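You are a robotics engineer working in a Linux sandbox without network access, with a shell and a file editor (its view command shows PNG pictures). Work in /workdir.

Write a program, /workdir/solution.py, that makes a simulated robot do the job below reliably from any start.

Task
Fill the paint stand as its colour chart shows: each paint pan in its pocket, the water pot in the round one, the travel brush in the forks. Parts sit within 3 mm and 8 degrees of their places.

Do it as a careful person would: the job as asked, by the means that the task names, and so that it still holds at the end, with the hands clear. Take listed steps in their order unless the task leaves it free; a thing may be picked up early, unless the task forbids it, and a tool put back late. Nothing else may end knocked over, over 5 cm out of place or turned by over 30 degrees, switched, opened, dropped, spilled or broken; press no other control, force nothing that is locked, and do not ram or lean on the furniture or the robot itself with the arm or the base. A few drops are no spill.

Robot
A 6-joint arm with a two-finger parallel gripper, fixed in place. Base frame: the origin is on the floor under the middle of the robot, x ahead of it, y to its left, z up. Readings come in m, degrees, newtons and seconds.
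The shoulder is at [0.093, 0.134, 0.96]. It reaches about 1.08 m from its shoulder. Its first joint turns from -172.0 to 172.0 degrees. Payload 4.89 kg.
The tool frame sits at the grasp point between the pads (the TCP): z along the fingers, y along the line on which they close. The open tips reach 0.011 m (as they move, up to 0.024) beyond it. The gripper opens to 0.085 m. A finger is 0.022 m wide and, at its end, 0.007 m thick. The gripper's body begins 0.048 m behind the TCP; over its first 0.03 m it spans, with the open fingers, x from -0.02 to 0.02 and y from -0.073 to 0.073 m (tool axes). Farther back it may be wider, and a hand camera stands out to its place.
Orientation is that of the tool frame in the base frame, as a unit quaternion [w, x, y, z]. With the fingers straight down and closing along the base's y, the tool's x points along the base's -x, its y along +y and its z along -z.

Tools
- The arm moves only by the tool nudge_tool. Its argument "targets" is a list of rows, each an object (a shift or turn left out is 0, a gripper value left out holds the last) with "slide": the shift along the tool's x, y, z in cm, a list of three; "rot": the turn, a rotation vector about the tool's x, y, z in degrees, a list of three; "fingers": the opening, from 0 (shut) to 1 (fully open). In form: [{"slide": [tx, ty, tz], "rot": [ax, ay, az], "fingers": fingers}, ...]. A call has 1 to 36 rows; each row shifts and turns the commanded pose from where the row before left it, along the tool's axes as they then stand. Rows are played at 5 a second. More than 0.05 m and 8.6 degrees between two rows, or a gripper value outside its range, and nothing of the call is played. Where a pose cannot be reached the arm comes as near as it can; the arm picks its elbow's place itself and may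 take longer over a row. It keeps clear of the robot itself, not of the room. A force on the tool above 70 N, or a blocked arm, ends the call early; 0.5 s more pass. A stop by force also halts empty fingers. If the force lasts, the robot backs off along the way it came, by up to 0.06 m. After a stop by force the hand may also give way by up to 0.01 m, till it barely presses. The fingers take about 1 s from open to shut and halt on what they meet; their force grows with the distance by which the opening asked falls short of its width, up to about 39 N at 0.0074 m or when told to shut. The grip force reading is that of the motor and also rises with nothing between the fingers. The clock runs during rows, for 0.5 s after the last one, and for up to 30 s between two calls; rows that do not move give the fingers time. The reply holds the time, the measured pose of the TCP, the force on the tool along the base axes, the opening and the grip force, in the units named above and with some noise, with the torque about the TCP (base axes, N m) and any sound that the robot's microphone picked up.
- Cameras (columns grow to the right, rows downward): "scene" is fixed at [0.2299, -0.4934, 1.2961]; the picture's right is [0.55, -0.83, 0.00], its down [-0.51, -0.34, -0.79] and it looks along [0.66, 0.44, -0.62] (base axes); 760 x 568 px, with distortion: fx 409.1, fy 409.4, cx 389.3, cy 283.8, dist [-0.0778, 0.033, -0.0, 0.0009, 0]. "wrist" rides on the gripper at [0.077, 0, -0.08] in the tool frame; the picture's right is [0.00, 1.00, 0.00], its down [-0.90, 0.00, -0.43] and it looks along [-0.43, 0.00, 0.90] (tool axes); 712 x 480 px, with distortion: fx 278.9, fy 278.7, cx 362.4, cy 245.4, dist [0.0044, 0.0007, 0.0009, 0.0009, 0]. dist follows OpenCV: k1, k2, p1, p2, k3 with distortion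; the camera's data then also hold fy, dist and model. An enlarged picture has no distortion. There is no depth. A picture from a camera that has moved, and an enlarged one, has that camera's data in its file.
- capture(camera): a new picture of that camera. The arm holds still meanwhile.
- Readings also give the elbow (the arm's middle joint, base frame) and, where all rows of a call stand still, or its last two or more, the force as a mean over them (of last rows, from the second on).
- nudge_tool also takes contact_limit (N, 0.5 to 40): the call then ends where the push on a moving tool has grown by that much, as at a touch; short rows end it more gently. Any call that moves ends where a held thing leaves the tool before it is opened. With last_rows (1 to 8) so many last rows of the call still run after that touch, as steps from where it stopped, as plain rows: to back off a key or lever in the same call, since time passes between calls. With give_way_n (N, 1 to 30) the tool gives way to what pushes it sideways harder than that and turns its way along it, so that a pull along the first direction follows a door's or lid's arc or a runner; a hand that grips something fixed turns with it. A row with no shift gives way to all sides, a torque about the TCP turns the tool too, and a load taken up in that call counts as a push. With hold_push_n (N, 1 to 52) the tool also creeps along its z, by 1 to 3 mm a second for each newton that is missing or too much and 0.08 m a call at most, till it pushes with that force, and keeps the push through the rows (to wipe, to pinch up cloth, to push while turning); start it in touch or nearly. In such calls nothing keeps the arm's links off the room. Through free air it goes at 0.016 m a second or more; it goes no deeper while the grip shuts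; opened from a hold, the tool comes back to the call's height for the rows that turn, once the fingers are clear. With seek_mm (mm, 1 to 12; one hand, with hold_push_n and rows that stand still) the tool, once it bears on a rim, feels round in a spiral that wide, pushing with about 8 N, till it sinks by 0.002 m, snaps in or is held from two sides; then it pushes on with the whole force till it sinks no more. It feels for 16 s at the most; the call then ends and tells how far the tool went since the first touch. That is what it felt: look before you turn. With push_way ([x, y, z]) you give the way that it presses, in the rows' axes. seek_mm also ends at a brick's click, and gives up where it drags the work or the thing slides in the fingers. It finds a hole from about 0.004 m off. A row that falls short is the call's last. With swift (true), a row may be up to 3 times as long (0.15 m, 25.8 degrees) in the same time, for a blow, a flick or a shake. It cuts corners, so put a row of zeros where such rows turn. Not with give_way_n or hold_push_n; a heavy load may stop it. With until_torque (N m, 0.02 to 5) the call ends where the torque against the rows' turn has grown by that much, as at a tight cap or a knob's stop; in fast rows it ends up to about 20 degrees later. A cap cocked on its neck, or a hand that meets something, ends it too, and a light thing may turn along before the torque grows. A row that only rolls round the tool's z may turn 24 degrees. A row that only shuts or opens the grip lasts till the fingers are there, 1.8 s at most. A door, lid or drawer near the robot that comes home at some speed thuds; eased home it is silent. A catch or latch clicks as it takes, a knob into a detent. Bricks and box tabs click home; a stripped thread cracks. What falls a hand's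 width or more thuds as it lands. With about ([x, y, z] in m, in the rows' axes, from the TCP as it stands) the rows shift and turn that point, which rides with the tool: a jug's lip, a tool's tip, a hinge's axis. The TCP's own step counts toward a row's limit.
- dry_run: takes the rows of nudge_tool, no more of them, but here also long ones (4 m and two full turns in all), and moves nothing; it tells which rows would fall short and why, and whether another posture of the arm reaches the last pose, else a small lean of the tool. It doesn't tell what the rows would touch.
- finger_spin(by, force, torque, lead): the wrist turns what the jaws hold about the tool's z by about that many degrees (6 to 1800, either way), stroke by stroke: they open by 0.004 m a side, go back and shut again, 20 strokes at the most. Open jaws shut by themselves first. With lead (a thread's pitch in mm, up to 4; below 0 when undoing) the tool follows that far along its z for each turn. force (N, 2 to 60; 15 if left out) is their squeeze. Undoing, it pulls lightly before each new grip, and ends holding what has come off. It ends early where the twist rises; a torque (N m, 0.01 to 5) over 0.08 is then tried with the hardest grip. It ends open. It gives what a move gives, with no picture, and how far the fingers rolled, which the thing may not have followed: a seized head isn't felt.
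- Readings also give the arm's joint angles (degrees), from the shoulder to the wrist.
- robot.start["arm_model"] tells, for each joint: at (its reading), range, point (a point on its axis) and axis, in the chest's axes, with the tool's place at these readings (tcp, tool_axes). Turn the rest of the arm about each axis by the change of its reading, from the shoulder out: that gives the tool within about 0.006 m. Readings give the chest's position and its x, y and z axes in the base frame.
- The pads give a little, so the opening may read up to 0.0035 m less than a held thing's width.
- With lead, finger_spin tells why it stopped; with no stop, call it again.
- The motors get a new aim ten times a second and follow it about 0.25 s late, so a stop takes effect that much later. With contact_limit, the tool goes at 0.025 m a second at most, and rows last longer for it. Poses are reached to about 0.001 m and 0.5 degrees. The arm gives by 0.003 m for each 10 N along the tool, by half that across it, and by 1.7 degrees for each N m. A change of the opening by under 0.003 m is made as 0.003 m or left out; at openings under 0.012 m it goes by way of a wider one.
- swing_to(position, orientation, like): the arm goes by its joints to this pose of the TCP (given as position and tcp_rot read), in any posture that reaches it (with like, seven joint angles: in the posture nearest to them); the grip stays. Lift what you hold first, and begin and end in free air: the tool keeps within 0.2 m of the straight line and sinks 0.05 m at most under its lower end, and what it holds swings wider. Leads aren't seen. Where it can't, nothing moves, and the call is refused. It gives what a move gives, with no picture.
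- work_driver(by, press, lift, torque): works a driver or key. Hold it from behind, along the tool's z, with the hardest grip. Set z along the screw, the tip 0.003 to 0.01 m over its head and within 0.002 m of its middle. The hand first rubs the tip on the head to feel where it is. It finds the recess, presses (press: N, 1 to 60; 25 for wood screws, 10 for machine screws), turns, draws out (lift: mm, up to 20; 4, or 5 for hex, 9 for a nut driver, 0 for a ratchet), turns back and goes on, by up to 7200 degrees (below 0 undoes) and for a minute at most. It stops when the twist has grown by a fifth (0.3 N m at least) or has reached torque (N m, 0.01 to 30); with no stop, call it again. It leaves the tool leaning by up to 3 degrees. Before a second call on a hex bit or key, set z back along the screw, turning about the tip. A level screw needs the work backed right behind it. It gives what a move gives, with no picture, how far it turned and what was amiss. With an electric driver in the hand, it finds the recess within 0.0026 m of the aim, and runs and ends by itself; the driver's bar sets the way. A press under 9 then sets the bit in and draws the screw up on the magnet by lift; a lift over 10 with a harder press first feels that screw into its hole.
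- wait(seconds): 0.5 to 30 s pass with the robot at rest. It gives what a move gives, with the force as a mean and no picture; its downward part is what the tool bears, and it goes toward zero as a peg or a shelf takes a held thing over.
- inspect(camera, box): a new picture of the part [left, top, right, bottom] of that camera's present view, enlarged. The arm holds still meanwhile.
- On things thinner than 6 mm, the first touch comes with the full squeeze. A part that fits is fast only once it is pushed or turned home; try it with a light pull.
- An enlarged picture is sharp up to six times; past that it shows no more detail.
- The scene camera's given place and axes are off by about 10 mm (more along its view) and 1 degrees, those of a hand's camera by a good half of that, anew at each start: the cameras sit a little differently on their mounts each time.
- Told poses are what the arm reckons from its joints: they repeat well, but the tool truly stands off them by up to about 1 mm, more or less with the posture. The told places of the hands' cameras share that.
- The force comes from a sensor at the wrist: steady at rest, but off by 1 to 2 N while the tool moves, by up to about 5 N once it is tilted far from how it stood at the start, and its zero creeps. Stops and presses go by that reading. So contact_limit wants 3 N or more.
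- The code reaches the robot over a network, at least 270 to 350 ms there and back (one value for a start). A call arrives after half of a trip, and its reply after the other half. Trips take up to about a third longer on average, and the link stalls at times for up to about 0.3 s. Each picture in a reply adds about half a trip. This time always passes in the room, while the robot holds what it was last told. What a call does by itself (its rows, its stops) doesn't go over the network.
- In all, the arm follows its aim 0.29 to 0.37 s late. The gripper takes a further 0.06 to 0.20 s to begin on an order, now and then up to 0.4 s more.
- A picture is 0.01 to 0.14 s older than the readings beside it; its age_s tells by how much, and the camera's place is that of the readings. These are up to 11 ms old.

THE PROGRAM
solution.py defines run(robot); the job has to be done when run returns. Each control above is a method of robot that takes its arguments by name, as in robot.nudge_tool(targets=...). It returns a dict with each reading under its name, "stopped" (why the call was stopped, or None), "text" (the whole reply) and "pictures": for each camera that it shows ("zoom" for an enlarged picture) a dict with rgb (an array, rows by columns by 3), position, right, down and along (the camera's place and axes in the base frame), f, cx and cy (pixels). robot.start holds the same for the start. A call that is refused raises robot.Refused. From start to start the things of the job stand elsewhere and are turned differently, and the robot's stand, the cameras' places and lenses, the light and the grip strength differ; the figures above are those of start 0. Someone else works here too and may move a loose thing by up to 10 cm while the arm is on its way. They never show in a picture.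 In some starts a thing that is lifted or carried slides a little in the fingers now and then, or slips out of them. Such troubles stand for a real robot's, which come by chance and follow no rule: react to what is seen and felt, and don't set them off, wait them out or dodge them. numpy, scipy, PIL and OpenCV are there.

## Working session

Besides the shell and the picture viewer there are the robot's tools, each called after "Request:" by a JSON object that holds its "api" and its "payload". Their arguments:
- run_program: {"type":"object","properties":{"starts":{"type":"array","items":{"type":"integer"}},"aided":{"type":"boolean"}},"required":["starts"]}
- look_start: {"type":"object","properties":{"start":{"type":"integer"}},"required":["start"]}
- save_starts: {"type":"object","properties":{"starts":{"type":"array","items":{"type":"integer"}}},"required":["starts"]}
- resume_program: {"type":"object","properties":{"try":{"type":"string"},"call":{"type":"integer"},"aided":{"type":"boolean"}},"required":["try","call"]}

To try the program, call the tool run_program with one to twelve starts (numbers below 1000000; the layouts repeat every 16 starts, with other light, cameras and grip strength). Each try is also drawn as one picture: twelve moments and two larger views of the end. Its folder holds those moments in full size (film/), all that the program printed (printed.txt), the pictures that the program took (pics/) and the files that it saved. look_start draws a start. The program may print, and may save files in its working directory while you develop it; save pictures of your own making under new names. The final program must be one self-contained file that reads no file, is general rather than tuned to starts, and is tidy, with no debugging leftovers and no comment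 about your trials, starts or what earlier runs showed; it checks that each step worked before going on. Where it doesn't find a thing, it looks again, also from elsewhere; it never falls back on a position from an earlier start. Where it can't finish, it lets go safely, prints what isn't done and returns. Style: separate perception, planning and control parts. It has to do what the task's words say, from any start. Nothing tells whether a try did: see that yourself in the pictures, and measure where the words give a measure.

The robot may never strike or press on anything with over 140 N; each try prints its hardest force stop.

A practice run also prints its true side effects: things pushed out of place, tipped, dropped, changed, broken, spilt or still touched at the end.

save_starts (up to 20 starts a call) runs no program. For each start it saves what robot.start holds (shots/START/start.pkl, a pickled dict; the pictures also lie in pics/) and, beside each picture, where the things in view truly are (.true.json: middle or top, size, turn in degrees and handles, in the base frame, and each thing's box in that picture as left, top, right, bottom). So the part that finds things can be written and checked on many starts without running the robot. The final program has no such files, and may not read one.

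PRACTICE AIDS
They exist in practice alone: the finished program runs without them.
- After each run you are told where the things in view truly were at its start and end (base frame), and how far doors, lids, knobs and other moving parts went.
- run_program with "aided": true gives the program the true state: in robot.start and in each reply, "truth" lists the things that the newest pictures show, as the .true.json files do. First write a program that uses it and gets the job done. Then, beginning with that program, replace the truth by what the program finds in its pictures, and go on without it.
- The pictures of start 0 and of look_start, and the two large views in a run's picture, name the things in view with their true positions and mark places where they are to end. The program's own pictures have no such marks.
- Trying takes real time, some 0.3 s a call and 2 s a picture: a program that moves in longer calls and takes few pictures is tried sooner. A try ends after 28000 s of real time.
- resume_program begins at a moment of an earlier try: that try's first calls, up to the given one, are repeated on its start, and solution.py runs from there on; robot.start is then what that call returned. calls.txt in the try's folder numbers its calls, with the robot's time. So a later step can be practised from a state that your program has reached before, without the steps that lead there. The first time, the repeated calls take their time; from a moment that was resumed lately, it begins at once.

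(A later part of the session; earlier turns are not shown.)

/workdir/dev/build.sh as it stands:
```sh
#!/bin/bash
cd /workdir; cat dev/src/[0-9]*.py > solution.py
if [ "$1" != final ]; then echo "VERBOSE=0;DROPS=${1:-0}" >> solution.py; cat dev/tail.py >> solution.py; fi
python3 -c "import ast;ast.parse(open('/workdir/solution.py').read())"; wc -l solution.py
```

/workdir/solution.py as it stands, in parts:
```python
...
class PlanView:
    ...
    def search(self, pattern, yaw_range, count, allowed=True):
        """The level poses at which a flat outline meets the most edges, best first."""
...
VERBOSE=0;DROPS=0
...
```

```bash
cd /workdir; cat dev/src/3_planning.py
```

```text
# =============================================================================
# Planning
# =============================================================================

class Chain:
    """What the arm can reach, from the model that the robot gives of itself."""

    def __init__(self, start):
        model = start["arm_model"]
        points, axes = np.array(model["point"]), np.array(model["axis"])
        side = axes[1]
        upper, fore = (np.linalg.norm(np.cross(b - a, side)) for a, b in (points[[1, 3]], points[[3, 4]]))
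        self.base = np.array(start["chest position"]) + points[0] + points[1, 2] * Z
        self.offset = (points[5] - points[0]) @ side
        self.forward = abs((points[6] - points[5]) @ axes[5])
        self.hand = (np.array(model["tcp"]) - points[5]) @ axes[6]
        self.stretch = upper + fore
        self.roll_limit = model["range"][6][1] - 2.0

    def wrist(self, position, direction):
        """The reach left over, and the tool's x at the middle of the last joint's range."""
        centre = position - self.hand * direction - self.base
        swing = np.arctan2(centre[1], centre[0]) - np.arcsin(min(self.offset / np.hypot(*centre[:2]), 1))
        side = np.array([-np.sin(swing), np.cos(swing), 0])
        outward = unit(np.cross(direction, side))
        return self.stretch - np.linalg.norm(centre - self.forward * outward - self.offset * side), -outward

    def slack(self, tool):
        return self.wrist(tool[:3, 3], tool[:3, 2])[0]

    def roll(self, tool):
        """The angle of the last joint."""
        middle = self.wrist(tool[:3, 3], tool[:3, 2])[1]
        return np.arctan2(tool[:3, 0] @ np.cross(tool[:3, 2], middle), tool[:3, 0] @ middle) / DEG

    def reaches(self, tool, slack=6 * MM):
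        return self.slack(tool) > slack and abs(self.roll(tool)) < self.roll_limit

    def keeps_wrist_back(self, tool):
        """Whether a hand that leans far has its wrist on the robot's side, clear of the bench."""
        return tool[2, 2] < -0.8 or angle_between(tool[:3, 2] * (1, 1, 0), (tool[:3, 3] - self.base) * (1, 1, 0)) < 65

    def with_margin(self):
        """The same arm with less reach, to plan with something in hand."""
        chain = copy.copy(self)
        chain.stretch, chain.roll_limit = self.stretch - 8 * MM, self.roll_limit - 4
        return chain

    def tool_at(self, position, direction, roll):
        middle = self.wrist(position, direction)[1]
        return frame(position, np.c_[middle, np.cross(direction, middle), direction]) @ turn(Z, roll)

    def between(self, start, goal, share):
        """A pose on the way from start to goal, on which the last joint turns evenly."""
        mixed = start + share * (goal - start)
        roll = self.roll(start) + share * (self.roll(goal) - self.roll(start))
        return self.tool_at(mixed[:3, 3], unit(mixed[:3, 2]), roll)

    def eased(self, tool, slack=8 * MM):
        """The pose itself, or with the fingers leaning outward as far as the reach asks."""
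        position, direction = tool[:3, 3], tool[:3, 2]
        outward = unit((position - self.base) * (1, 1, 0))
        while self.wrist(position, direction)[0] < slack and direction @ outward < 0.7:
            direction = unit(direction + DEG * outward)
        return self.tool_at(position, direction, np.clip(self.roll(tool), -self.roll_limit, self.roll_limit))


@dataclass(eq=False)
class Part:
    number: int
    name: str
    shape: type
    seat: np.ndarray                # its place in the stand's frame
    shade: np.ndarray = None
    pose: np.ndarray = None         # None while it is not known where it is
    seated: bool = False

    @property
    def solid(self):
        return self.shape.SOLID.moved(self.pose)

    @property
    def tilt(self):
        return angle_between(self.pose[:3, 2], Z)

    def forget(self):
        self.pose, self.seated = None, False


class Scene:
    """What is known of the things on the table."""

    def __init__(self):
        self.stand, self.table = None, None
        self.boards, self.rests = [], []
        sunk = shift(z=-Stand.POCKET_DEPTH)
        self.parts = [Part(k, f"pan {k % 5 + 1} of the {('back', 'front')[k // 5]} row", Pan, pocket @ sunk)
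                      for k, pocket in enumerate(Stand.POCKETS)]
        self.parts += [Part(10, "the water pot", Pot, Stand.ROUND_POCKET @ sunk),
                       Part(11, "the travel brush", Brush, Stand.BRUSH_SEAT)]

    def set_stand(self, stand):
        self.stand = stand
        self.table = Stand.BASE_SOLID.moved(stand).bottom()

    def move_stand(self, stand):
        for part in self.parts:
            if part.seated:
                part.pose = stand @ inverse(self.stand) @ part.pose
        self.stand = stand

    def note_board(self, board):
        """Takes a board in if a loose part lies on it and it is not the stand."""
        laden = any(Board.SOLID.moved(board).distance(part.pose[None, :3, 3])[0] < 6 * MM
                    for part in self.missing() if part.pose is not None)
        if laden and Stand.BASE_SOLID.moved(self.stand).distance(board[None, :3, 3])[0] > 0.06:
            self.boards = [other for other in self.boards if distance(other, board) > 0.14] + [board]

    def note_part(self, part, pose):
        offset, angle = self.seat_error(part, pose)
        leeway = (2.3 if part.shape is Brush else 1.8) * MM
        part.pose, part.seated = pose, bool(np.linalg.norm(offset) < leeway and angle < 4)
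        ground = self.surfaces(pose[:3, 3])[-1]
        if part.shape is Brush and ground < self.stand[2, 3] - MM and abs(pose[2, 3] - ground - Brush.REST_HEIGHT) < MM:
            self.rests = [rest.moved(pose) for rest in Brush.REST_SOLIDS]

    def contents(self):
        """The seated parts, posed in the stand's frame."""
        return [replace(part, pose=inverse(self.stand) @ part.pose) for part in self.parts if part.seated]

    def missing(self):
        return [part for part in self.parts if not part.seated]

    def part_solids(self, without=()):
        return [part.solid for part in self.parts if part.pose is not None and part not in without]

    def pans(self):
        return [part for part in self.parts if part.shape is Pan]

    def paints(self):
        return [Pan.PAINT_SOLID.moved(pan.pose) for pan in self.pans() if pan.pose is not None and pan.tilt < 30]

    def shades(self):
        return np.array([pan.shade for pan in self.pans()])

    def chart(self):
        return Stand.CHART_SOLID.moved(self.stand)

    def slabs(self):
        return [Stand.BASE_SOLID.moved(self.stand)] + [Board.SOLID.moved(board) for board in self.boards]

    def obstacles(self, without=()):
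        table = Solid(shift(z=self.table - 0.1), np.array([3, 3, 0.1]))
        forks = [fork.moved(self.stand) for fork in Stand.FORK_SOLIDS]
        return [table, self.chart()] + self.slabs() + forks + self.rests + self.part_solids(without)

    def screens(self, part):
        """What may hide a part. The grounds are taken a little low, so that they do not hide its foot."""
        return [solid.moved(shift(z=-1.5 * MM)) for solid in self.obstacles([part])]

    def surfaces(self, point):
        """The heights that the ground under a point may have; a board may not have been seen yet."""
        for slab in self.slabs():
            local = apply(inverse(slab.pose), point)
            if np.all(np.abs(local[:2]) < slab.half[:2]):
                return [apply(slab.pose, (local[0], local[1], slab.half[2]))[2]]
        return [self.table, self.table + Board.THICK]

    def usual_heights(self):
        """Each shape, and the height of its origin where it is laid out."""
        top = self.table + Board.THICK
        return [(Pan, top), (Pot, top), (Brush, top + Brush.REST_HEIGHT)]

    def rest_heights(self, shape, pose):
        """The heights at which a part could rest at the place of this pose."""
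        surfaces = self.surfaces(pose[:3, 3])
        if shape is Brush:
            return [surface + Brush.RADIUS for surface in surfaces] + [surfaces[-1] + Brush.REST_HEIGHT]
        seats = [(self.stand @ part.seat)[:3, 3] for part in self.parts if part.shape is shape]
        return [seat[2] for seat in seats if np.linalg.norm((seat - pose[:3, 3])[:2]) < 5 * MM] or surfaces

    def lies_level(self, part):
        heights = np.array(self.rest_heights(part.shape, part.pose))
        return part.tilt < 5 and np.abs(heights - part.pose[2, 3]).min() < 2.2 * MM

    def seat_error(self, part, pose):
        """How far a pose is from the part's place: the shift in the stand's axes, and the angle."""
        local = inverse(self.stand @ part.seat) @ pose
        angle = angle_between(local[:3, 0], X) if part.shape is Brush else angle_between(local[:3, 2], Z)
        if part.shape is Pan:
            angle = max(angle, 90 - abs(90 - angle_between(local[:3, 1], Y)))
        return local[:3, 3], angle


def clearance(tools, opening, solids, load=None, enough=0.03):
    """The least room between the solids and the hand (with its load) at any of the poses."""
    points, extra = Hand.skin(round(opening, 3))
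    if load is not None:
        carried = load.skin(5 * MM)
        points, extra = np.vstack([points, carried]), np.r_[extra, np.zeros(len(carried))]
    points, extra = np.vstack([apply(tool, points) for tool in tools]), np.tile(extra, len(tools))
    least = enough
    for solid in solids:
        corners = solid.corners()
        near = np.all((points > corners.min(axis=0) - enough) & (points < corners.max(axis=0) + enough), axis=1)
        if near.any():
            least = min(least, np.min(solid.distance(points[near]) - extra[near]))
    return least


def poses_along(chain, waypoints):
    """Poses close together on the way through the waypoints."""
    poses = waypoints[:1]
    for start, goal in zip(waypoints, waypoints[1:]):
        count = int(distance(start, goal) / 0.015 + abs(chain.roll(goal) - chain.roll(start)) / 10) + 1
        poses += [chain.between(start, goal, share) for share in np.arange(1, count + 1) / count]
    return poses


def route(chain, start, goal, stand, room_at):
    """Waypoints to a goal: up, across at the lowest height that is clear, and down.

    room_at(poses): the least clearance of the hand and its load at these poses."""
    def way_up(end, height):
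        """Straight up, or first away from the chart if that leans over the hand."""
        away = stand[:3, 1] * np.sign(apply(inverse(stand @ Stand.CHART), end[:3, 3])[2]) * -1
        ways = []
        for step in (0, 0.03, 0.06):
            out = chain.eased(frame(step * away) @ end) if step else end
            ways.append([end, out, chain.eased(raised(out, height - out[2, 3])) if height > out[2, 3] + MM else out])
            if room_at(poses_along(chain, ways[-1])) >= min(room_at([end]) - MM, 4 * MM):
                return ways[-1]
        return ways[0]

    for height in max(start[2, 3], goal[2, 3]) + np.arange(0, 0.2, 0.012):
        up, down = way_up(start, height), way_up(goal, height)[::-1]
        wanted = np.clip(room_at([up[-1], down[0]]) - MM, 2 * MM, 10 * MM)
        if room_at(poses_along(chain, [up[-1], down[0]])) >= wanted:
            break
    return up[1:] + down


# --- where to look from ------------------------------------------------------

def viewpoint(chain, mount, target, direction, roll, away):
    """A tool pose from which the camera has a target in the clear part of its picture."""
    sight = mount[:3, 3] + away * unit(mount[:3, :3] @ (0, -0.3, 1))
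    tool = frame(target)
    for _ in range(3):
        tool = chain.tool_at(tool[:3, 3], direction, roll)
        tool[:3, 3] = target - tool[:3, :3] @ sight
    return tool


def overhead_viewpoint(chain, mount, target, away, roll=0.0):
    """The most upright viewpoint within reach."""
    outward = unit((target - chain.base) * (1, 1, 0))
    for lean in np.arange(0, 45, 2) * DEG:
        tool = viewpoint(chain, mount, target, np.sin(lean) * outward - np.cos(lean) * Z, roll, away)
        if chain.reaches(tool, 12 * MM):
            return tool
    return None


def side_viewpoints(chain, mount, scene, target, count=3):
    """Viewpoints that have a spot in sight from directions as different as can be."""
    leans = [apply(turn(Z, around) @ turn(Y, lean), -Z) for lean in (12, 24, 34) for around in range(0, 360, 30)]
    tools = [viewpoint(chain, mount, target, direction, roll, 0.25)
             for direction, roll in itertools.product(leans, (0, -90, 90))]
    tools = [tool for tool in tools if chain.reaches(tool, 12 * MM)
             and apply(tool, Hand.skin(Hand.WIDEST)[0])[:, 2].min() > scene.table + 0.1
             and not scene.chart().hides((tool @ mount)[:3, 3], target[None], 12 * MM)[0]
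             and clearance([tool], Hand.WIDEST, [scene.chart()]) > 15 * MM]
    chosen, sights = [], [-Z]
    while tools and len(chosen) < count:
        ways = [target - (tool @ mount)[:3, 3] for tool in tools]
        best = int(np.argmax([min(angle_between(way, sight) for sight in sights) for way in ways]))
        chosen.append(tools.pop(best))
        sights = sights[len(chosen) == 1:] + [ways[best]]
    return sorted(chosen, key=chain.roll)


def calibration_viewpoints(chain, mount, stand, count=6):
    """Viewpoints of the stand that between them pin down the camera's mount best."""
    leans = [-Z] + [apply(turn(Z, around) @ turn(Y, lean), -Z)
                    for lean in (12, 24) for around in range(0, 360, 45)]
    candidates = []
    for direction, roll in itertools.product(leans, range(-150, 151, 50)):
        tool = viewpoint(chain, mount, apply(stand, 0.015 * Y), direction, roll, 0.29)
        camera = inverse(stand) @ tool @ mount
        lowest = apply(tool, Hand.skin(Hand.WIDEST)[0])[:, 2].min()
        if (chain.reaches(tool, 15 * MM) and unit(apply(inverse(Stand.CHART), camera[:3, 3]))[2] > 0.1
                and lowest > stand[2, 3] + Stand.CHART_HEIGHT + 10 * MM):
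            rotation = camera[:3, :3]
            lever = np.cross(camera[:3, 3], rotation.T).T
            slopes = np.c_[np.block([[rotation, lever], [np.zeros((3, 3)), rotation]]), -np.eye(6)]
            slopes /= spread_of(0.2, 0.2, 0.3, 0.15, 0.15, 0.1)[:, None]
            candidates.append((tool, slopes.T @ slopes))
    chosen, known = [], np.diag(1 / np.tile(spread_of(10, 10, 10, 2, 2, 2), 2) ** 2)
    while candidates and len(chosen) < count:
        doubt = [np.diag(np.linalg.inv(known + gain))[[0, 1, 2, 6, 7, 8]].sum() for _, gain in candidates]
        tool, gain = candidates.pop(int(np.argmin(doubt)))
        chosen.append(tool)
        known = known + gain
    return sorted(chosen, key=chain.roll)


# --- how to hold the parts ---------------------------------------------------

@dataclass
class Hold:
    """A way to have a part between the fingers."""
    held: np.ndarray        # the part's pose in the tool frame
    width: float
    pivot: float            # the height on the part about which the hand may roll
    cost: float
    attitude: np.ndarray = field(default_factory=lambda: np.eye(4))     # in which the part is set down

    def tool(self, part_pose, roll=0.0):
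        pivot = shift(z=self.pivot)
        lean = turn(unit(np.cross(self.held[1, :3], Z)), roll)
        return part_pose @ pivot @ lean @ inverse(pivot) @ inverse(self.held)


def holds(width, tips, headings, slides, pitches, cost=0.0):
    """Holds with the finger tips at this height on the part, slid along it and pitched (mm, degrees)."""
    found = []
    for heading, slide, pitch in itertools.product(headings, slides, pitches):
        height = tips + 9 * MM * abs(np.sin(pitch * DEG)) * (tips > 0)
        tool = (shift(z=height) @ pointing_down(heading) @ shift(x=slide * MM) @ turn(Y, pitch)
                @ shift(z=-Hand.reach(width)))
        found.append(Hold(inverse(tool), width, max(tips, 0), cost + 0.25 * abs(pitch) + 0.15 * abs(slide)))
    return found


def either_way(*values):
    return (0,) + tuple(sign * value for value in values for sign in (-1, 1))


@dataclass
class Handling:
    """How one shape is handled."""
    direct: list            # holds that can bring it into its seat
    turns: tuple            # about its upright, which leave it as it was
    rolls: tuple            # of the hand across the pads, which do no harm
    round_in_pads: bool     # so that the hand may roll at the seat as well
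    sinks: float            # between first touch and seat


PITCHES = either_way(3, 6, 10, 15)
HANDLING = {
    Pan: Handling(holds(Pan.WIDTH, 7 * MM, [90], either_way(3), PITCHES),
                  (0, 180), either_way(2, 4), False, Stand.POCKET_DEPTH),
    Pot: Handling(holds(2 * Pot.RADIUS, 15 * MM, [0], [0], PITCHES),
                  tuple(range(0, 360, 20)), (0,), False, Stand.POCKET_DEPTH),
    Brush: Handling(holds(2 * Brush.RADIUS, -7 * MM, [0, 180], [0], PITCHES)
                    + holds(2 * Brush.RADIUS, -3 * MM, [0, 180], [0], either_way(3), cost=2),
                    (0,), either_way(4, 8, 13, 18, 24), True, 8 * MM)}


def landing_cost(shape, attitude):
    """How far from upright a part let go in this attitude comes to rest, and how hard it falls."""
    up = attitude[2, :3]
    lean = np.abs(up) / shape.SOLID.half
    face = int(np.argmax(lean))
    if lean[face] < 1.7 * np.sort(lean)[1]:
        return np.inf
    return (40 if face < 2 else 0 if up[2] > 0 else 80) + 0.2 * np.arccos(min(abs(up[face]), 1)) / DEG


def awkward_holds(shape, pose):
    """Holds that only get a part out of a tight place, or turn a fallen one towards upright."""
    if shape is Brush:
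        return holds(2 * Brush.RADIUS, -3 * MM, [0, 180], either_way(12, 30), either_way(4))
    found = []
    sides = [(np.eye(4), way * axis) for axis in (X, Y, Z) for way in (-1, 1)]
    if shape is Pot:
        sides = [(turn(Z, angle), X) for angle in HANDLING[Pot].turns]
    for (spin, axis), pitch, slide in itertools.product(sides, either_way(8, 16, 24, 32), either_way(6)):
        middle = pose @ shape.SOLID.pose @ spin
        across, width = middle[:3, :3] @ axis, 2 * shape.SOLID.half @ np.abs(axis)
        if abs(across[2]) > 0.55 or (slide and shape is Pot):
            continue
        down = unit(across * across[2] - Z)
        tips = frame(middle[:3, 3], np.c_[np.cross(across, down), across, down]) @ shift(x=slide * MM)
        tool = tips @ turn(Y, pitch) @ shift(z=-Hand.reach(width))
        held = inverse(tool) @ pose @ spin
        attitudes = {lean: frame(rotation=(pointing_down(0) @ turn(Y, lean) @ held)[:3, :3])
                     for lean in range(-32, 57, 8)}
        costs = {lean: landing_cost(shape, attitude) + 0.05 * abs(lean) for lean, attitude in attitudes.items()}
        for lean in sorted(costs, key=costs.get)[:2]:
            found.append(Hold(held @ inverse(spin), width, shape.HEIGHT / 2, costs[lean] + 0.15 * abs(pitch)
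                              + 0.5 * abs(slide) + 20 * abs(across[2]), attitudes[lean] @ inverse(spin)))
    return [hold for hold in found if hold.cost < np.inf]


@dataclass
class Stop:
    """Where the hand takes a part or lets it go."""
    hold: Hold
    pose: np.ndarray        # of the part
    roll: float
    opening: float
    cost: float

    @property
    def tool(self):
        return self.hold.tool(self.pose, self.roll)


def way_out(tool):
    """From a pose straight up, then back along the fingers."""
    lifted = raised(tool, 10 * MM)
    return [tool, lifted, lifted @ shift(z=-12 * MM), lifted @ shift(z=-25 * MM)]


def best_stop(chain, hold, poses, rolls, gaps, solids, roll_now=0.0, limit=np.inf):
    """The cheapest way to have the hand at one of the poses of a part, or None."""
    stops = []
    for roll, pose in itertools.product(rolls, poses):
        tool = hold.tool(pose, roll)
        if chain.reaches(tool):
            cost = abs(roll) * (0.6 if hold.pivot else 0.2) + abs(chain.roll(tool) - roll_now) / 300
            stops += [Stop(hold, pose, roll, hold.width + gap, cost + 0.3 * (gaps[0] - gap) / MM) for gap in gaps]
    best = None
    for stop in sorted(stops, key=lambda stop: stop.cost):
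        if stop.cost >= limit:
            break
        way = way_out(stop.tool)
        if all(chain.reaches(tool, 3 * MM) for tool in way) and clearance(way[:1], stop.opening, solids) > MM:
            room = clearance(way, stop.opening, solids, enough=5 * MM)
            stop.cost += 1.2 * max(4.5 - room / MM, 0)
            if room > MM and stop.cost < limit:
                best, limit = stop, stop.cost
    return best


def alike(shape, pose):
    return [pose @ turn(Z, angle) for angle in HANDLING[shape].turns]


def seat_stop(chain, stand, part, hold, roll_now=0.0):
    """How to bring a held part into its seat; the seats are spaced to let the fingers in."""
    handling = HANDLING[part.shape]
    solids = [solid.moved(stand) for solid in [Stand.CHART_SOLID] + Stand.FORK_SOLIDS]
    camera_in_front = [stand @ seat for seat in alike(part.shape, part.seat) if hold.tool(seat)[1, 0] < 0.2]
    return best_stop(chain, hold, camera_in_front, handling.rolls if handling.round_in_pads else (0,),
                     (5 * MM,), solids, roll_now)


def lowest_point(shape, pose):
    return shape.SOLID.moved(pose).skin(3 * MM)[:, 2].min()


def open_stop(chain, scene, part, hold, poses, rolls, roll_now, limit=np.inf):
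    """How to take a part, or set it down, away from its seat. Its ground may be all but touched."""
    ground = lowest_point(part.shape, poses[0]) + 2 * MM
    solids = [solid.moved(shift(z=-3 * MM)) if solid.corners()[:, 2].max() < ground else solid
              for solid in scene.obstacles(without=[part])]
    poses = [pose for pose in poses if not scene.chart().hides(
        apply(hold.tool(pose), Hand.CAMERA.pose[:3, 3]), pose[None, :3, 3], 5 * MM)[0]]
    return best_stop(chain, hold, poses, rolls, np.array([10, 7, 5]) * MM, solids, roll_now, limit)


def plan_transfer(chain, scene, part, pose, roll_now, limit=np.inf):
    """The pick from which a part at this pose gets into its seat most easily, or None."""
    handling, best = HANDLING[part.shape], None
    for hold in sorted(handling.direct, key=lambda hold: hold.cost):
        place = seat_stop(chain, scene.stand, part, hold) if hold.cost < limit else None
        if place:
            spent = hold.cost + place.cost
            between = (roll_now + chain.roll(place.tool)) / 2
            pick = open_stop(chain, scene, part, hold, alike(part.shape, pose), handling.rolls, between, limit - spent)
            if pick:
                best, limit = pick, spent + pick.cost
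    return best


def easiest(chain, scene, parts, roll_now):
    """The first of the parts that lies free, or else the one that is least hemmed in."""
    costs = []
    for part in parts:
        pick = part.pose is not None and part.tilt < 30 and plan_transfer(chain, scene, part, part.pose, roll_now)
        if part.pose is None or part.tilt >= 30 or (pick and pick.cost < 1.5):
            return part
        costs.append(pick.cost if pick else np.inf)
    return parts[int(np.argmin(costs))]


def plan_rescue(chain, scene, part, roll_now):
    """Any pick that gets a part out of where it lies and lets it be set down better, or None."""
    handling, picks, limit = HANDLING[part.shape], [], np.inf
    for hold in sorted(awkward_holds(part.shape, part.pose), key=lambda hold: hold.cost):
        rolls = handling.rolls + (-9, 9, -14, 14) if part.tilt < 30 else (0,)
        spare = limit - hold.cost
        pick = spare > 0 and open_stop(chain, scene, part, hold, [part.pose], rolls, roll_now, spare)
        if pick and plan_set_down(chain, scene, part, hold, pick.tool, choosy=False):
            picks.append(pick)
            limit = hold.cost + pick.cost
    return picks[-1] if picks else None


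def plan_set_down(chain, scene, part, hold, tool, choosy=True):
    """Where to leave a held part, if possible so that it can be taken afresh for its seat; or None."""
    handling, shape = HANDLING[part.shape], part.shape
    spots = [apply(board, (x, y, 0)) for board in scene.boards
             for x, y in itertools.product(np.linspace(-0.055, 0.055, 5), repeat=2)]
    spots.sort(key=lambda spot: np.linalg.norm(spot - tool[:3, 3]))
    spots += [] if shape is Brush else [apply(scene.stand, Stand.FREE_SPOT)]
    others = [scene.chart()] + scene.rests + scene.part_solids([part])
    lying = raised(hold.attitude, -lowest_point(shape, hold.attitude))
    now = bearing(tool[:3, 1]) - bearing(hold.tool(lying)[:3, 1])
    poses = (frame(spot) @ turn(Z, now + yaw) @ lying for spot in spots for yaw in either_way(30, 60, 90, 120, 150))
    poses = (pose for pose in poses if chain.keeps_wrist_back(hold.tool(pose)) and min(
        other.distance(shape.SOLID.moved(pose).skin(8 * MM)).min() for other in others) > 14 * MM)
    if shape is Brush:
        poses = itertools.chain([scene.stand @ part.seat @ shift(x=x * MM) for x in (6, -6, 10, -12, -20)], poses)
    fallback = None
    for pose in poses:
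        stop = open_stop(chain, scene, part, hold, [pose], handling.rolls if handling.round_in_pads else (0,),
                         chain.roll(tool), limit=6)
        if stop and not choosy:
            return stop
        level = frame(pose[:3, 3]) @ turn(Z, bearing(pose[:3, 1]) - 90)
        if stop and plan_transfer(chain.with_margin(), scene, part, level, 0.0, limit=8):
            return stop
        fallback = fallback or stop
    return fallback


# --- sliding the stand when the arm cannot get at its seats ------------------

PINCH_BACK = 50 * MM        # how far back the hand stands before and after it pinches the chart


def out_of_reach(chain, stand, parts, dearest=np.inf):
    """The first of the parts whose seat no hold up to this cost reaches, or None."""
    for part in parts:
        if not any(seat_stop(chain, stand, part, hold) for hold in HANDLING[part.shape].direct if hold.cost < dearest):
            return part
    return None


def sliding(stand, goal):
    """Poses of the stand on its way over the table to a goal."""
    way, yaw = goal[:3, 3] - stand[:3, 3], bearing((goal @ inverse(stand))[:3, 0])
    count = int(np.linalg.norm(way) / 0.02 + abs(yaw) / 6) + 2
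    return [frame(stand[:3, 3] + share * way * (1, 1, 0)) @ turn(Z, share * yaw) @ frame(rotation=stand[:3, :3])
            for share in np.linspace(0, 1, count)]


def slide_is_free(scene, way):
    """Whether the stand comes no nearer to the boards and loose parts than it safely may."""
    loose = scene.part_solids(without=[part for part in scene.parts if part.seated])
    loose = [solid for solid in loose if Stand.BASE_SOLID.moved(scene.stand).distance(solid.corners()).min() > 2 * MM]
    skin = np.vstack([Stand.BASE_SOLID.skin(15 * MM), Stand.CHART_SOLID.skin(25 * MM)])
    rooms = [min([solid.distance(apply(pose, skin)).min() for solid in scene.slabs()[1:] + loose], default=1)
             for pose in way]
    return min(rooms) > min(rooms[0] - MM, 5 * MM)


def plan_pinch(chain, way):
    """The tool pose, in the stand's frame, that holds the chart's top edge all along a way; or None."""
    options = itertools.product(either_way(30, 60, 90), either_way(15, 30), (0, 180))
    for x, pitch, side in sorted(options, key=lambda option: abs(option[0]) / 3 + abs(option[1])):
        tips = Stand.CHART @ shift(x * MM, Stand.CHART_HEIGHT - 24 * MM, -Stand.CHART_THICK / 2)
        pinch = tips @ turn(X, 90) @ turn(Z, side) @ turn(Y, pitch) @ shift(z=-Hand.reach(Stand.CHART_THICK))
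        tools = [pose @ pinch @ shift(z=-back) for pose in way for back in (0, PINCH_BACK)]
        if all(map(chain.reaches, tools)) and np.ptp([chain.roll(tool) for tool in tools]) < 120:
            return pinch
    return None


def plan_slide(chain, scene, clutter):
    """The nearest pose of the stand, over bare table, at which all open seats are in easy reach; or None."""
    chain, parts = chain.with_margin(), scene.missing()
    footprint = Solid(np.eye(4), Stand.BASE_SOLID.half + (3 * MM, 3 * MM, 1))
    clutter = clutter[footprint.moved(scene.stand).distance(clutter) > 0]
    moves = itertools.product(np.arange(-14, 15) * 0.01, np.arange(-8, 9) * 0.01, range(-45, 46, 5))
    costs = {move: 100 * np.hypot(*move[:2]) + abs(move[2]) / 5 for move in moves}
    best, least = None, np.inf
    for x, y, yaw in sorted(costs, key=costs.get):
        if costs[x, y, yaw] >= least:
            break
        goal = frame(scene.stand[:3, 3] + (x, y, 0)) @ turn(Z, yaw) @ frame(rotation=scene.stand[:3, :3])
        hardest = out_of_reach(chain, goal, parts, dearest=1)
        if hardest:
            parts.sort(key=lambda part: part is not hardest)
            continue
        way = sliding(scene.stand, goal)
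        swept = np.any([footprint.moved(pose).distance(clutter) < 0 for pose in way], axis=0)
        cost = costs[x, y, yaw] + 0.1 * swept.sum()
        if cost < least and slide_is_free(scene, way) and plan_pinch(chain, way) is not None:
            best, least = goal, cost
    return best
```

```bash
cd /workdir; cat dev/src/4_control.py
```

```text
# =============================================================================
# Control
# =============================================================================

class Setback(Exception):
    """A step did not work; what it was for can be tried again."""


class Slip(Setback):
    """What was held has left the fingers."""


class NotFound(Setback):
    """Something was looked for everywhere in vain."""


def tool_pose(reading):
    w, x, y, z = reading["tcp_rot"]
    return frame(reading["position"], Rotation.from_quat([x, y, z, w]).as_matrix())


class Arm:
    """Moves the tool and the fingers, and takes pictures with the hand camera."""
    ROW_TIME, MOST_ROWS, MOST_TURN = 0.2, 36, 7.0

    def __init__(self, robot):
        self.robot = robot
        self.chain = Chain(robot.start)
        self.reading = robot.start
        self.pose = tool_pose(robot.start)
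        self.lens = robot.start["pictures"]["wrist"]
        self.told_mounts = [inverse(self.pose) @ camera_pose(self.lens)]
        self.mount_error, self.cast = np.eye(4), np.ones(3)
        self.held_width = None

    @property
    def opening(self):
        return self.reading["gripper_width"]

    @property
    def told_mount(self):
        mean = np.mean(self.told_mounts, axis=0)
        return frame(mean[:3, 3], Rotation.from_matrix(mean[:3, :3]).as_matrix())

    @property
    def mount(self):
        return self.told_mount @ self.mount_error

    def play(self, rows, **options):
        """One call of the arm. Returns whether all of its rows were played."""
        try:
            self.reading = self.robot.nudge_tool(targets=rows, **options)
        except self.robot.Refused as refusal:
            self.pose = tool_pose(self.reading)
            raise Setback(f"the arm refused a move: {refusal}") from None
        cut_short = bool(self.reading["stopped"]) or "out of reach" in self.reading["text"]
        if cut_short:
            self.pose = tool_pose(self.reading)
        if self.held_width and self.opening < self.held_width - 2 * MM:
            self.held_width = None
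            raise Slip("it slipped out of the fingers")
        return not cut_short

    def steps_to(self, start, goal, speed):
        """The poses of the rows of one leg, which begins and ends gently if it is fast."""
        turning = np.linalg.norm(rotation_between(start, goal))
        turning = max(turning, abs(self.chain.roll(goal) - self.chain.roll(start))) + 30 * distance(start, goal)
        count = int(np.ceil(max(distance(start, goal) / (speed * self.ROW_TIME), turning / self.MOST_TURN)))
        paces = np.ones(count) if speed < 0.04 or count < 2 else np.r_[0.4, np.ones(count - 1), 0.6, 0.25]
        return [self.chain.between(start, goal, share) for share in np.cumsum(paces) / paces.sum()]

    def follow(self, waypoints, speed=0.2, guard=None, settle=0):
        """Goes through the waypoints; with a guard, only until that much force is met.

        Returns whether the last one was reached."""
        poses = [self.pose]
        for goal in waypoints:
            if not close(poses[-1], goal, 0.02 * MM, 0.02):
                poses += self.steps_to(poses[-1], goal, speed)
        poses += [poses[-1]] * settle
        options = {"contact_limit": guard} if guard else {}
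        for first in range(0, len(poses) - 1, self.MOST_ROWS):
            chunk = poses[first:first + self.MOST_ROWS + 1]
            rows = [{"slide": (100 * apply(inverse(a), b[:3, 3])).tolist(), "rot": rotation_between(a, b).tolist()}
                    for a, b in zip(chunk, chunk[1:])]
            self.pose = chunk[-1]
            if not self.play(rows, **options):
                return False
        return True

    def feel_in(self):
        """Presses down lightly and feels round until what is held sinks in.

        Returns the pose at which it was deepest, and takes the load off again."""
        self.play([{}, {}], hold_push_n=8, seek_mm=2, push_way=(-self.pose[2, :3]).tolist())
        deepest = self.pose = tool_pose(self.reading)
        self.follow([raised(deepest, 2 * MM)], speed=0.01, settle=1)
        self.pose = tool_pose(self.reading)
        return deepest

    def open_to(self, opening):
        self.held_width = None
        self.play([{"fingers": float(min(opening / Hand.WIDEST, 1))}, {}])

    def grasp(self, width):
        """Closes on something of this width. Returns whether that is what the fingers met."""
        self.open_to(max(width - 7 * MM, 0))
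        if width - 4 * MM < self.opening < width + 1.5 * MM:
            self.held_width = self.opening
        return self.held_width is not None

    def look(self, points=None, margin=10):
        """A picture enlarged so that it just holds the points; without points, all of it."""
        size = np.array(self.lens["rgb"].shape[1::-1])
        middle, half = size / 2, size / 2
        if points is not None:
            local = apply(inverse(self.pose @ self.mount), points)
            pixels = self.lens["f"] * local[:, :2] / np.maximum(local[:, 2:], 0.02)
            pixels = np.clip(pixels + (self.lens["cx"], self.lens["cy"]), 0, size)
            half = half * np.clip(np.max((np.ptp(pixels, axis=0) + 2 * margin) / size), 1 / 5.5, 1)
            middle = np.clip((pixels.min(axis=0) + pixels.max(axis=0)) / 2, half, size - half)
        box = [int(round(edge)) for edge in np.r_[middle - half, middle + half]]
        picture = self.robot.inspect(camera="wrist", box=box)["pictures"]["zoom"]
        self.told_mounts.append(inverse(tool_pose(self.reading)) @ camera_pose(picture))
        self.pose = camera_pose(picture) @ inverse(self.told_mount)
        return View(picture, self.pose, self.opening, self.mount_error, self.cast)


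class Pilot:
    """Brings the hand, and the part in it, from place to place clear of the scene."""

    def __init__(self, arm, scene):
        self.arm, self.scene = arm, scene
        self.part, self.hold = None, None       # what was last taken, and how

    def load(self):
        """The solid of the held part in the tool frame, or None."""
        return self.part.shape.SOLID.moved(self.hold.held) if self.part and self.arm.held_width else None

    def roll(self):
        return self.arm.chain.roll(self.arm.pose)

    def travel(self, goal, speed=0.2, guard=None, settle=1):
        waypoints = [goal]
        if self.scene.stand is not None:
            room_at = partial(clearance, opening=self.arm.opening, solids=self.scene.obstacles(), load=self.load())
            waypoints = route(self.arm.chain, self.arm.pose, goal, self.scene.stand, room_at)
        if not self.arm.follow(waypoints, speed, guard, settle):
            raise Setback("the arm was stopped on its way")

    def back_off(self):
        way = way_out(self.arm.pose)
        self.arm.follow([self.arm.chain.eased(tool, 3 * MM) for tool in (way[1], way[-1])], speed=0.05, settle=1)

    def lower(self, tool):
        """Feels its way down to a pose and a little beyond. Returns how far above it the hand came to rest."""
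        self.arm.follow([raised(tool, -1.5 * MM)], speed=0.006, guard=4)
        return (tool_pose(self.arm.reading) - tool)[2, 3]
```

```bash
cd /workdir; cp -r dev/src dev/src_v5; dev/build.sh final; cp solution.py dev/final_v2.py; python3 - <<'E'
import ast,re,collections
src=open('/workdir/solution.py').read()
t=ast.parse(src)
words=collections.Counter(re.findall(r'[A-Za-z_]\w*',src))
defs=set()
for n in ast.walk(t):
    if isinstance(n,(ast.FunctionDef,ast.ClassDef)): defs.add(n.name)
    if isinstance(n,ast.Name) and isinstance(n.ctx,ast.Store): defs.add(n.id)
    if isinstance(n,ast.arg): defs.add(n.arg)
    if isinstance(n,ast.Attribute) and isinstance(n.ctx,ast.Store): defs.add(n.attr)
    if isinstance(n,(ast.Import,ast.ImportFrom)):
        for a in n.names: defs.add(a.asname or a.name)
print('once:',[d for d in defs if words[d]<2])
print('max len',max(map(len,src.splitlines())))
print([l for l in src.splitlines() if re.search(r'truth|open\(|pickle|VERBOSE|DROPS|imwrite|start \d|run \d|TODO',l)])
print([l.strip() for l in src.splitlines() if 'print(' in l])
E
md5sum solution.py
```

```text
2214 solution.py
once: []
max len 120
[]
['print(f"While letting go: {setback}.")', 'print(f"Setback with {part.name}: {setback}.")', 'print(f"Setback with the stand: {setback}.")', 'print(f"Nothing is done: {setback}.")', 'print("The stand is filled.")', 'print(f"Not done: {\', \'.join(undone)}.")']
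cb2f554f66aa808323d1383496efe7e7  solution.py
```

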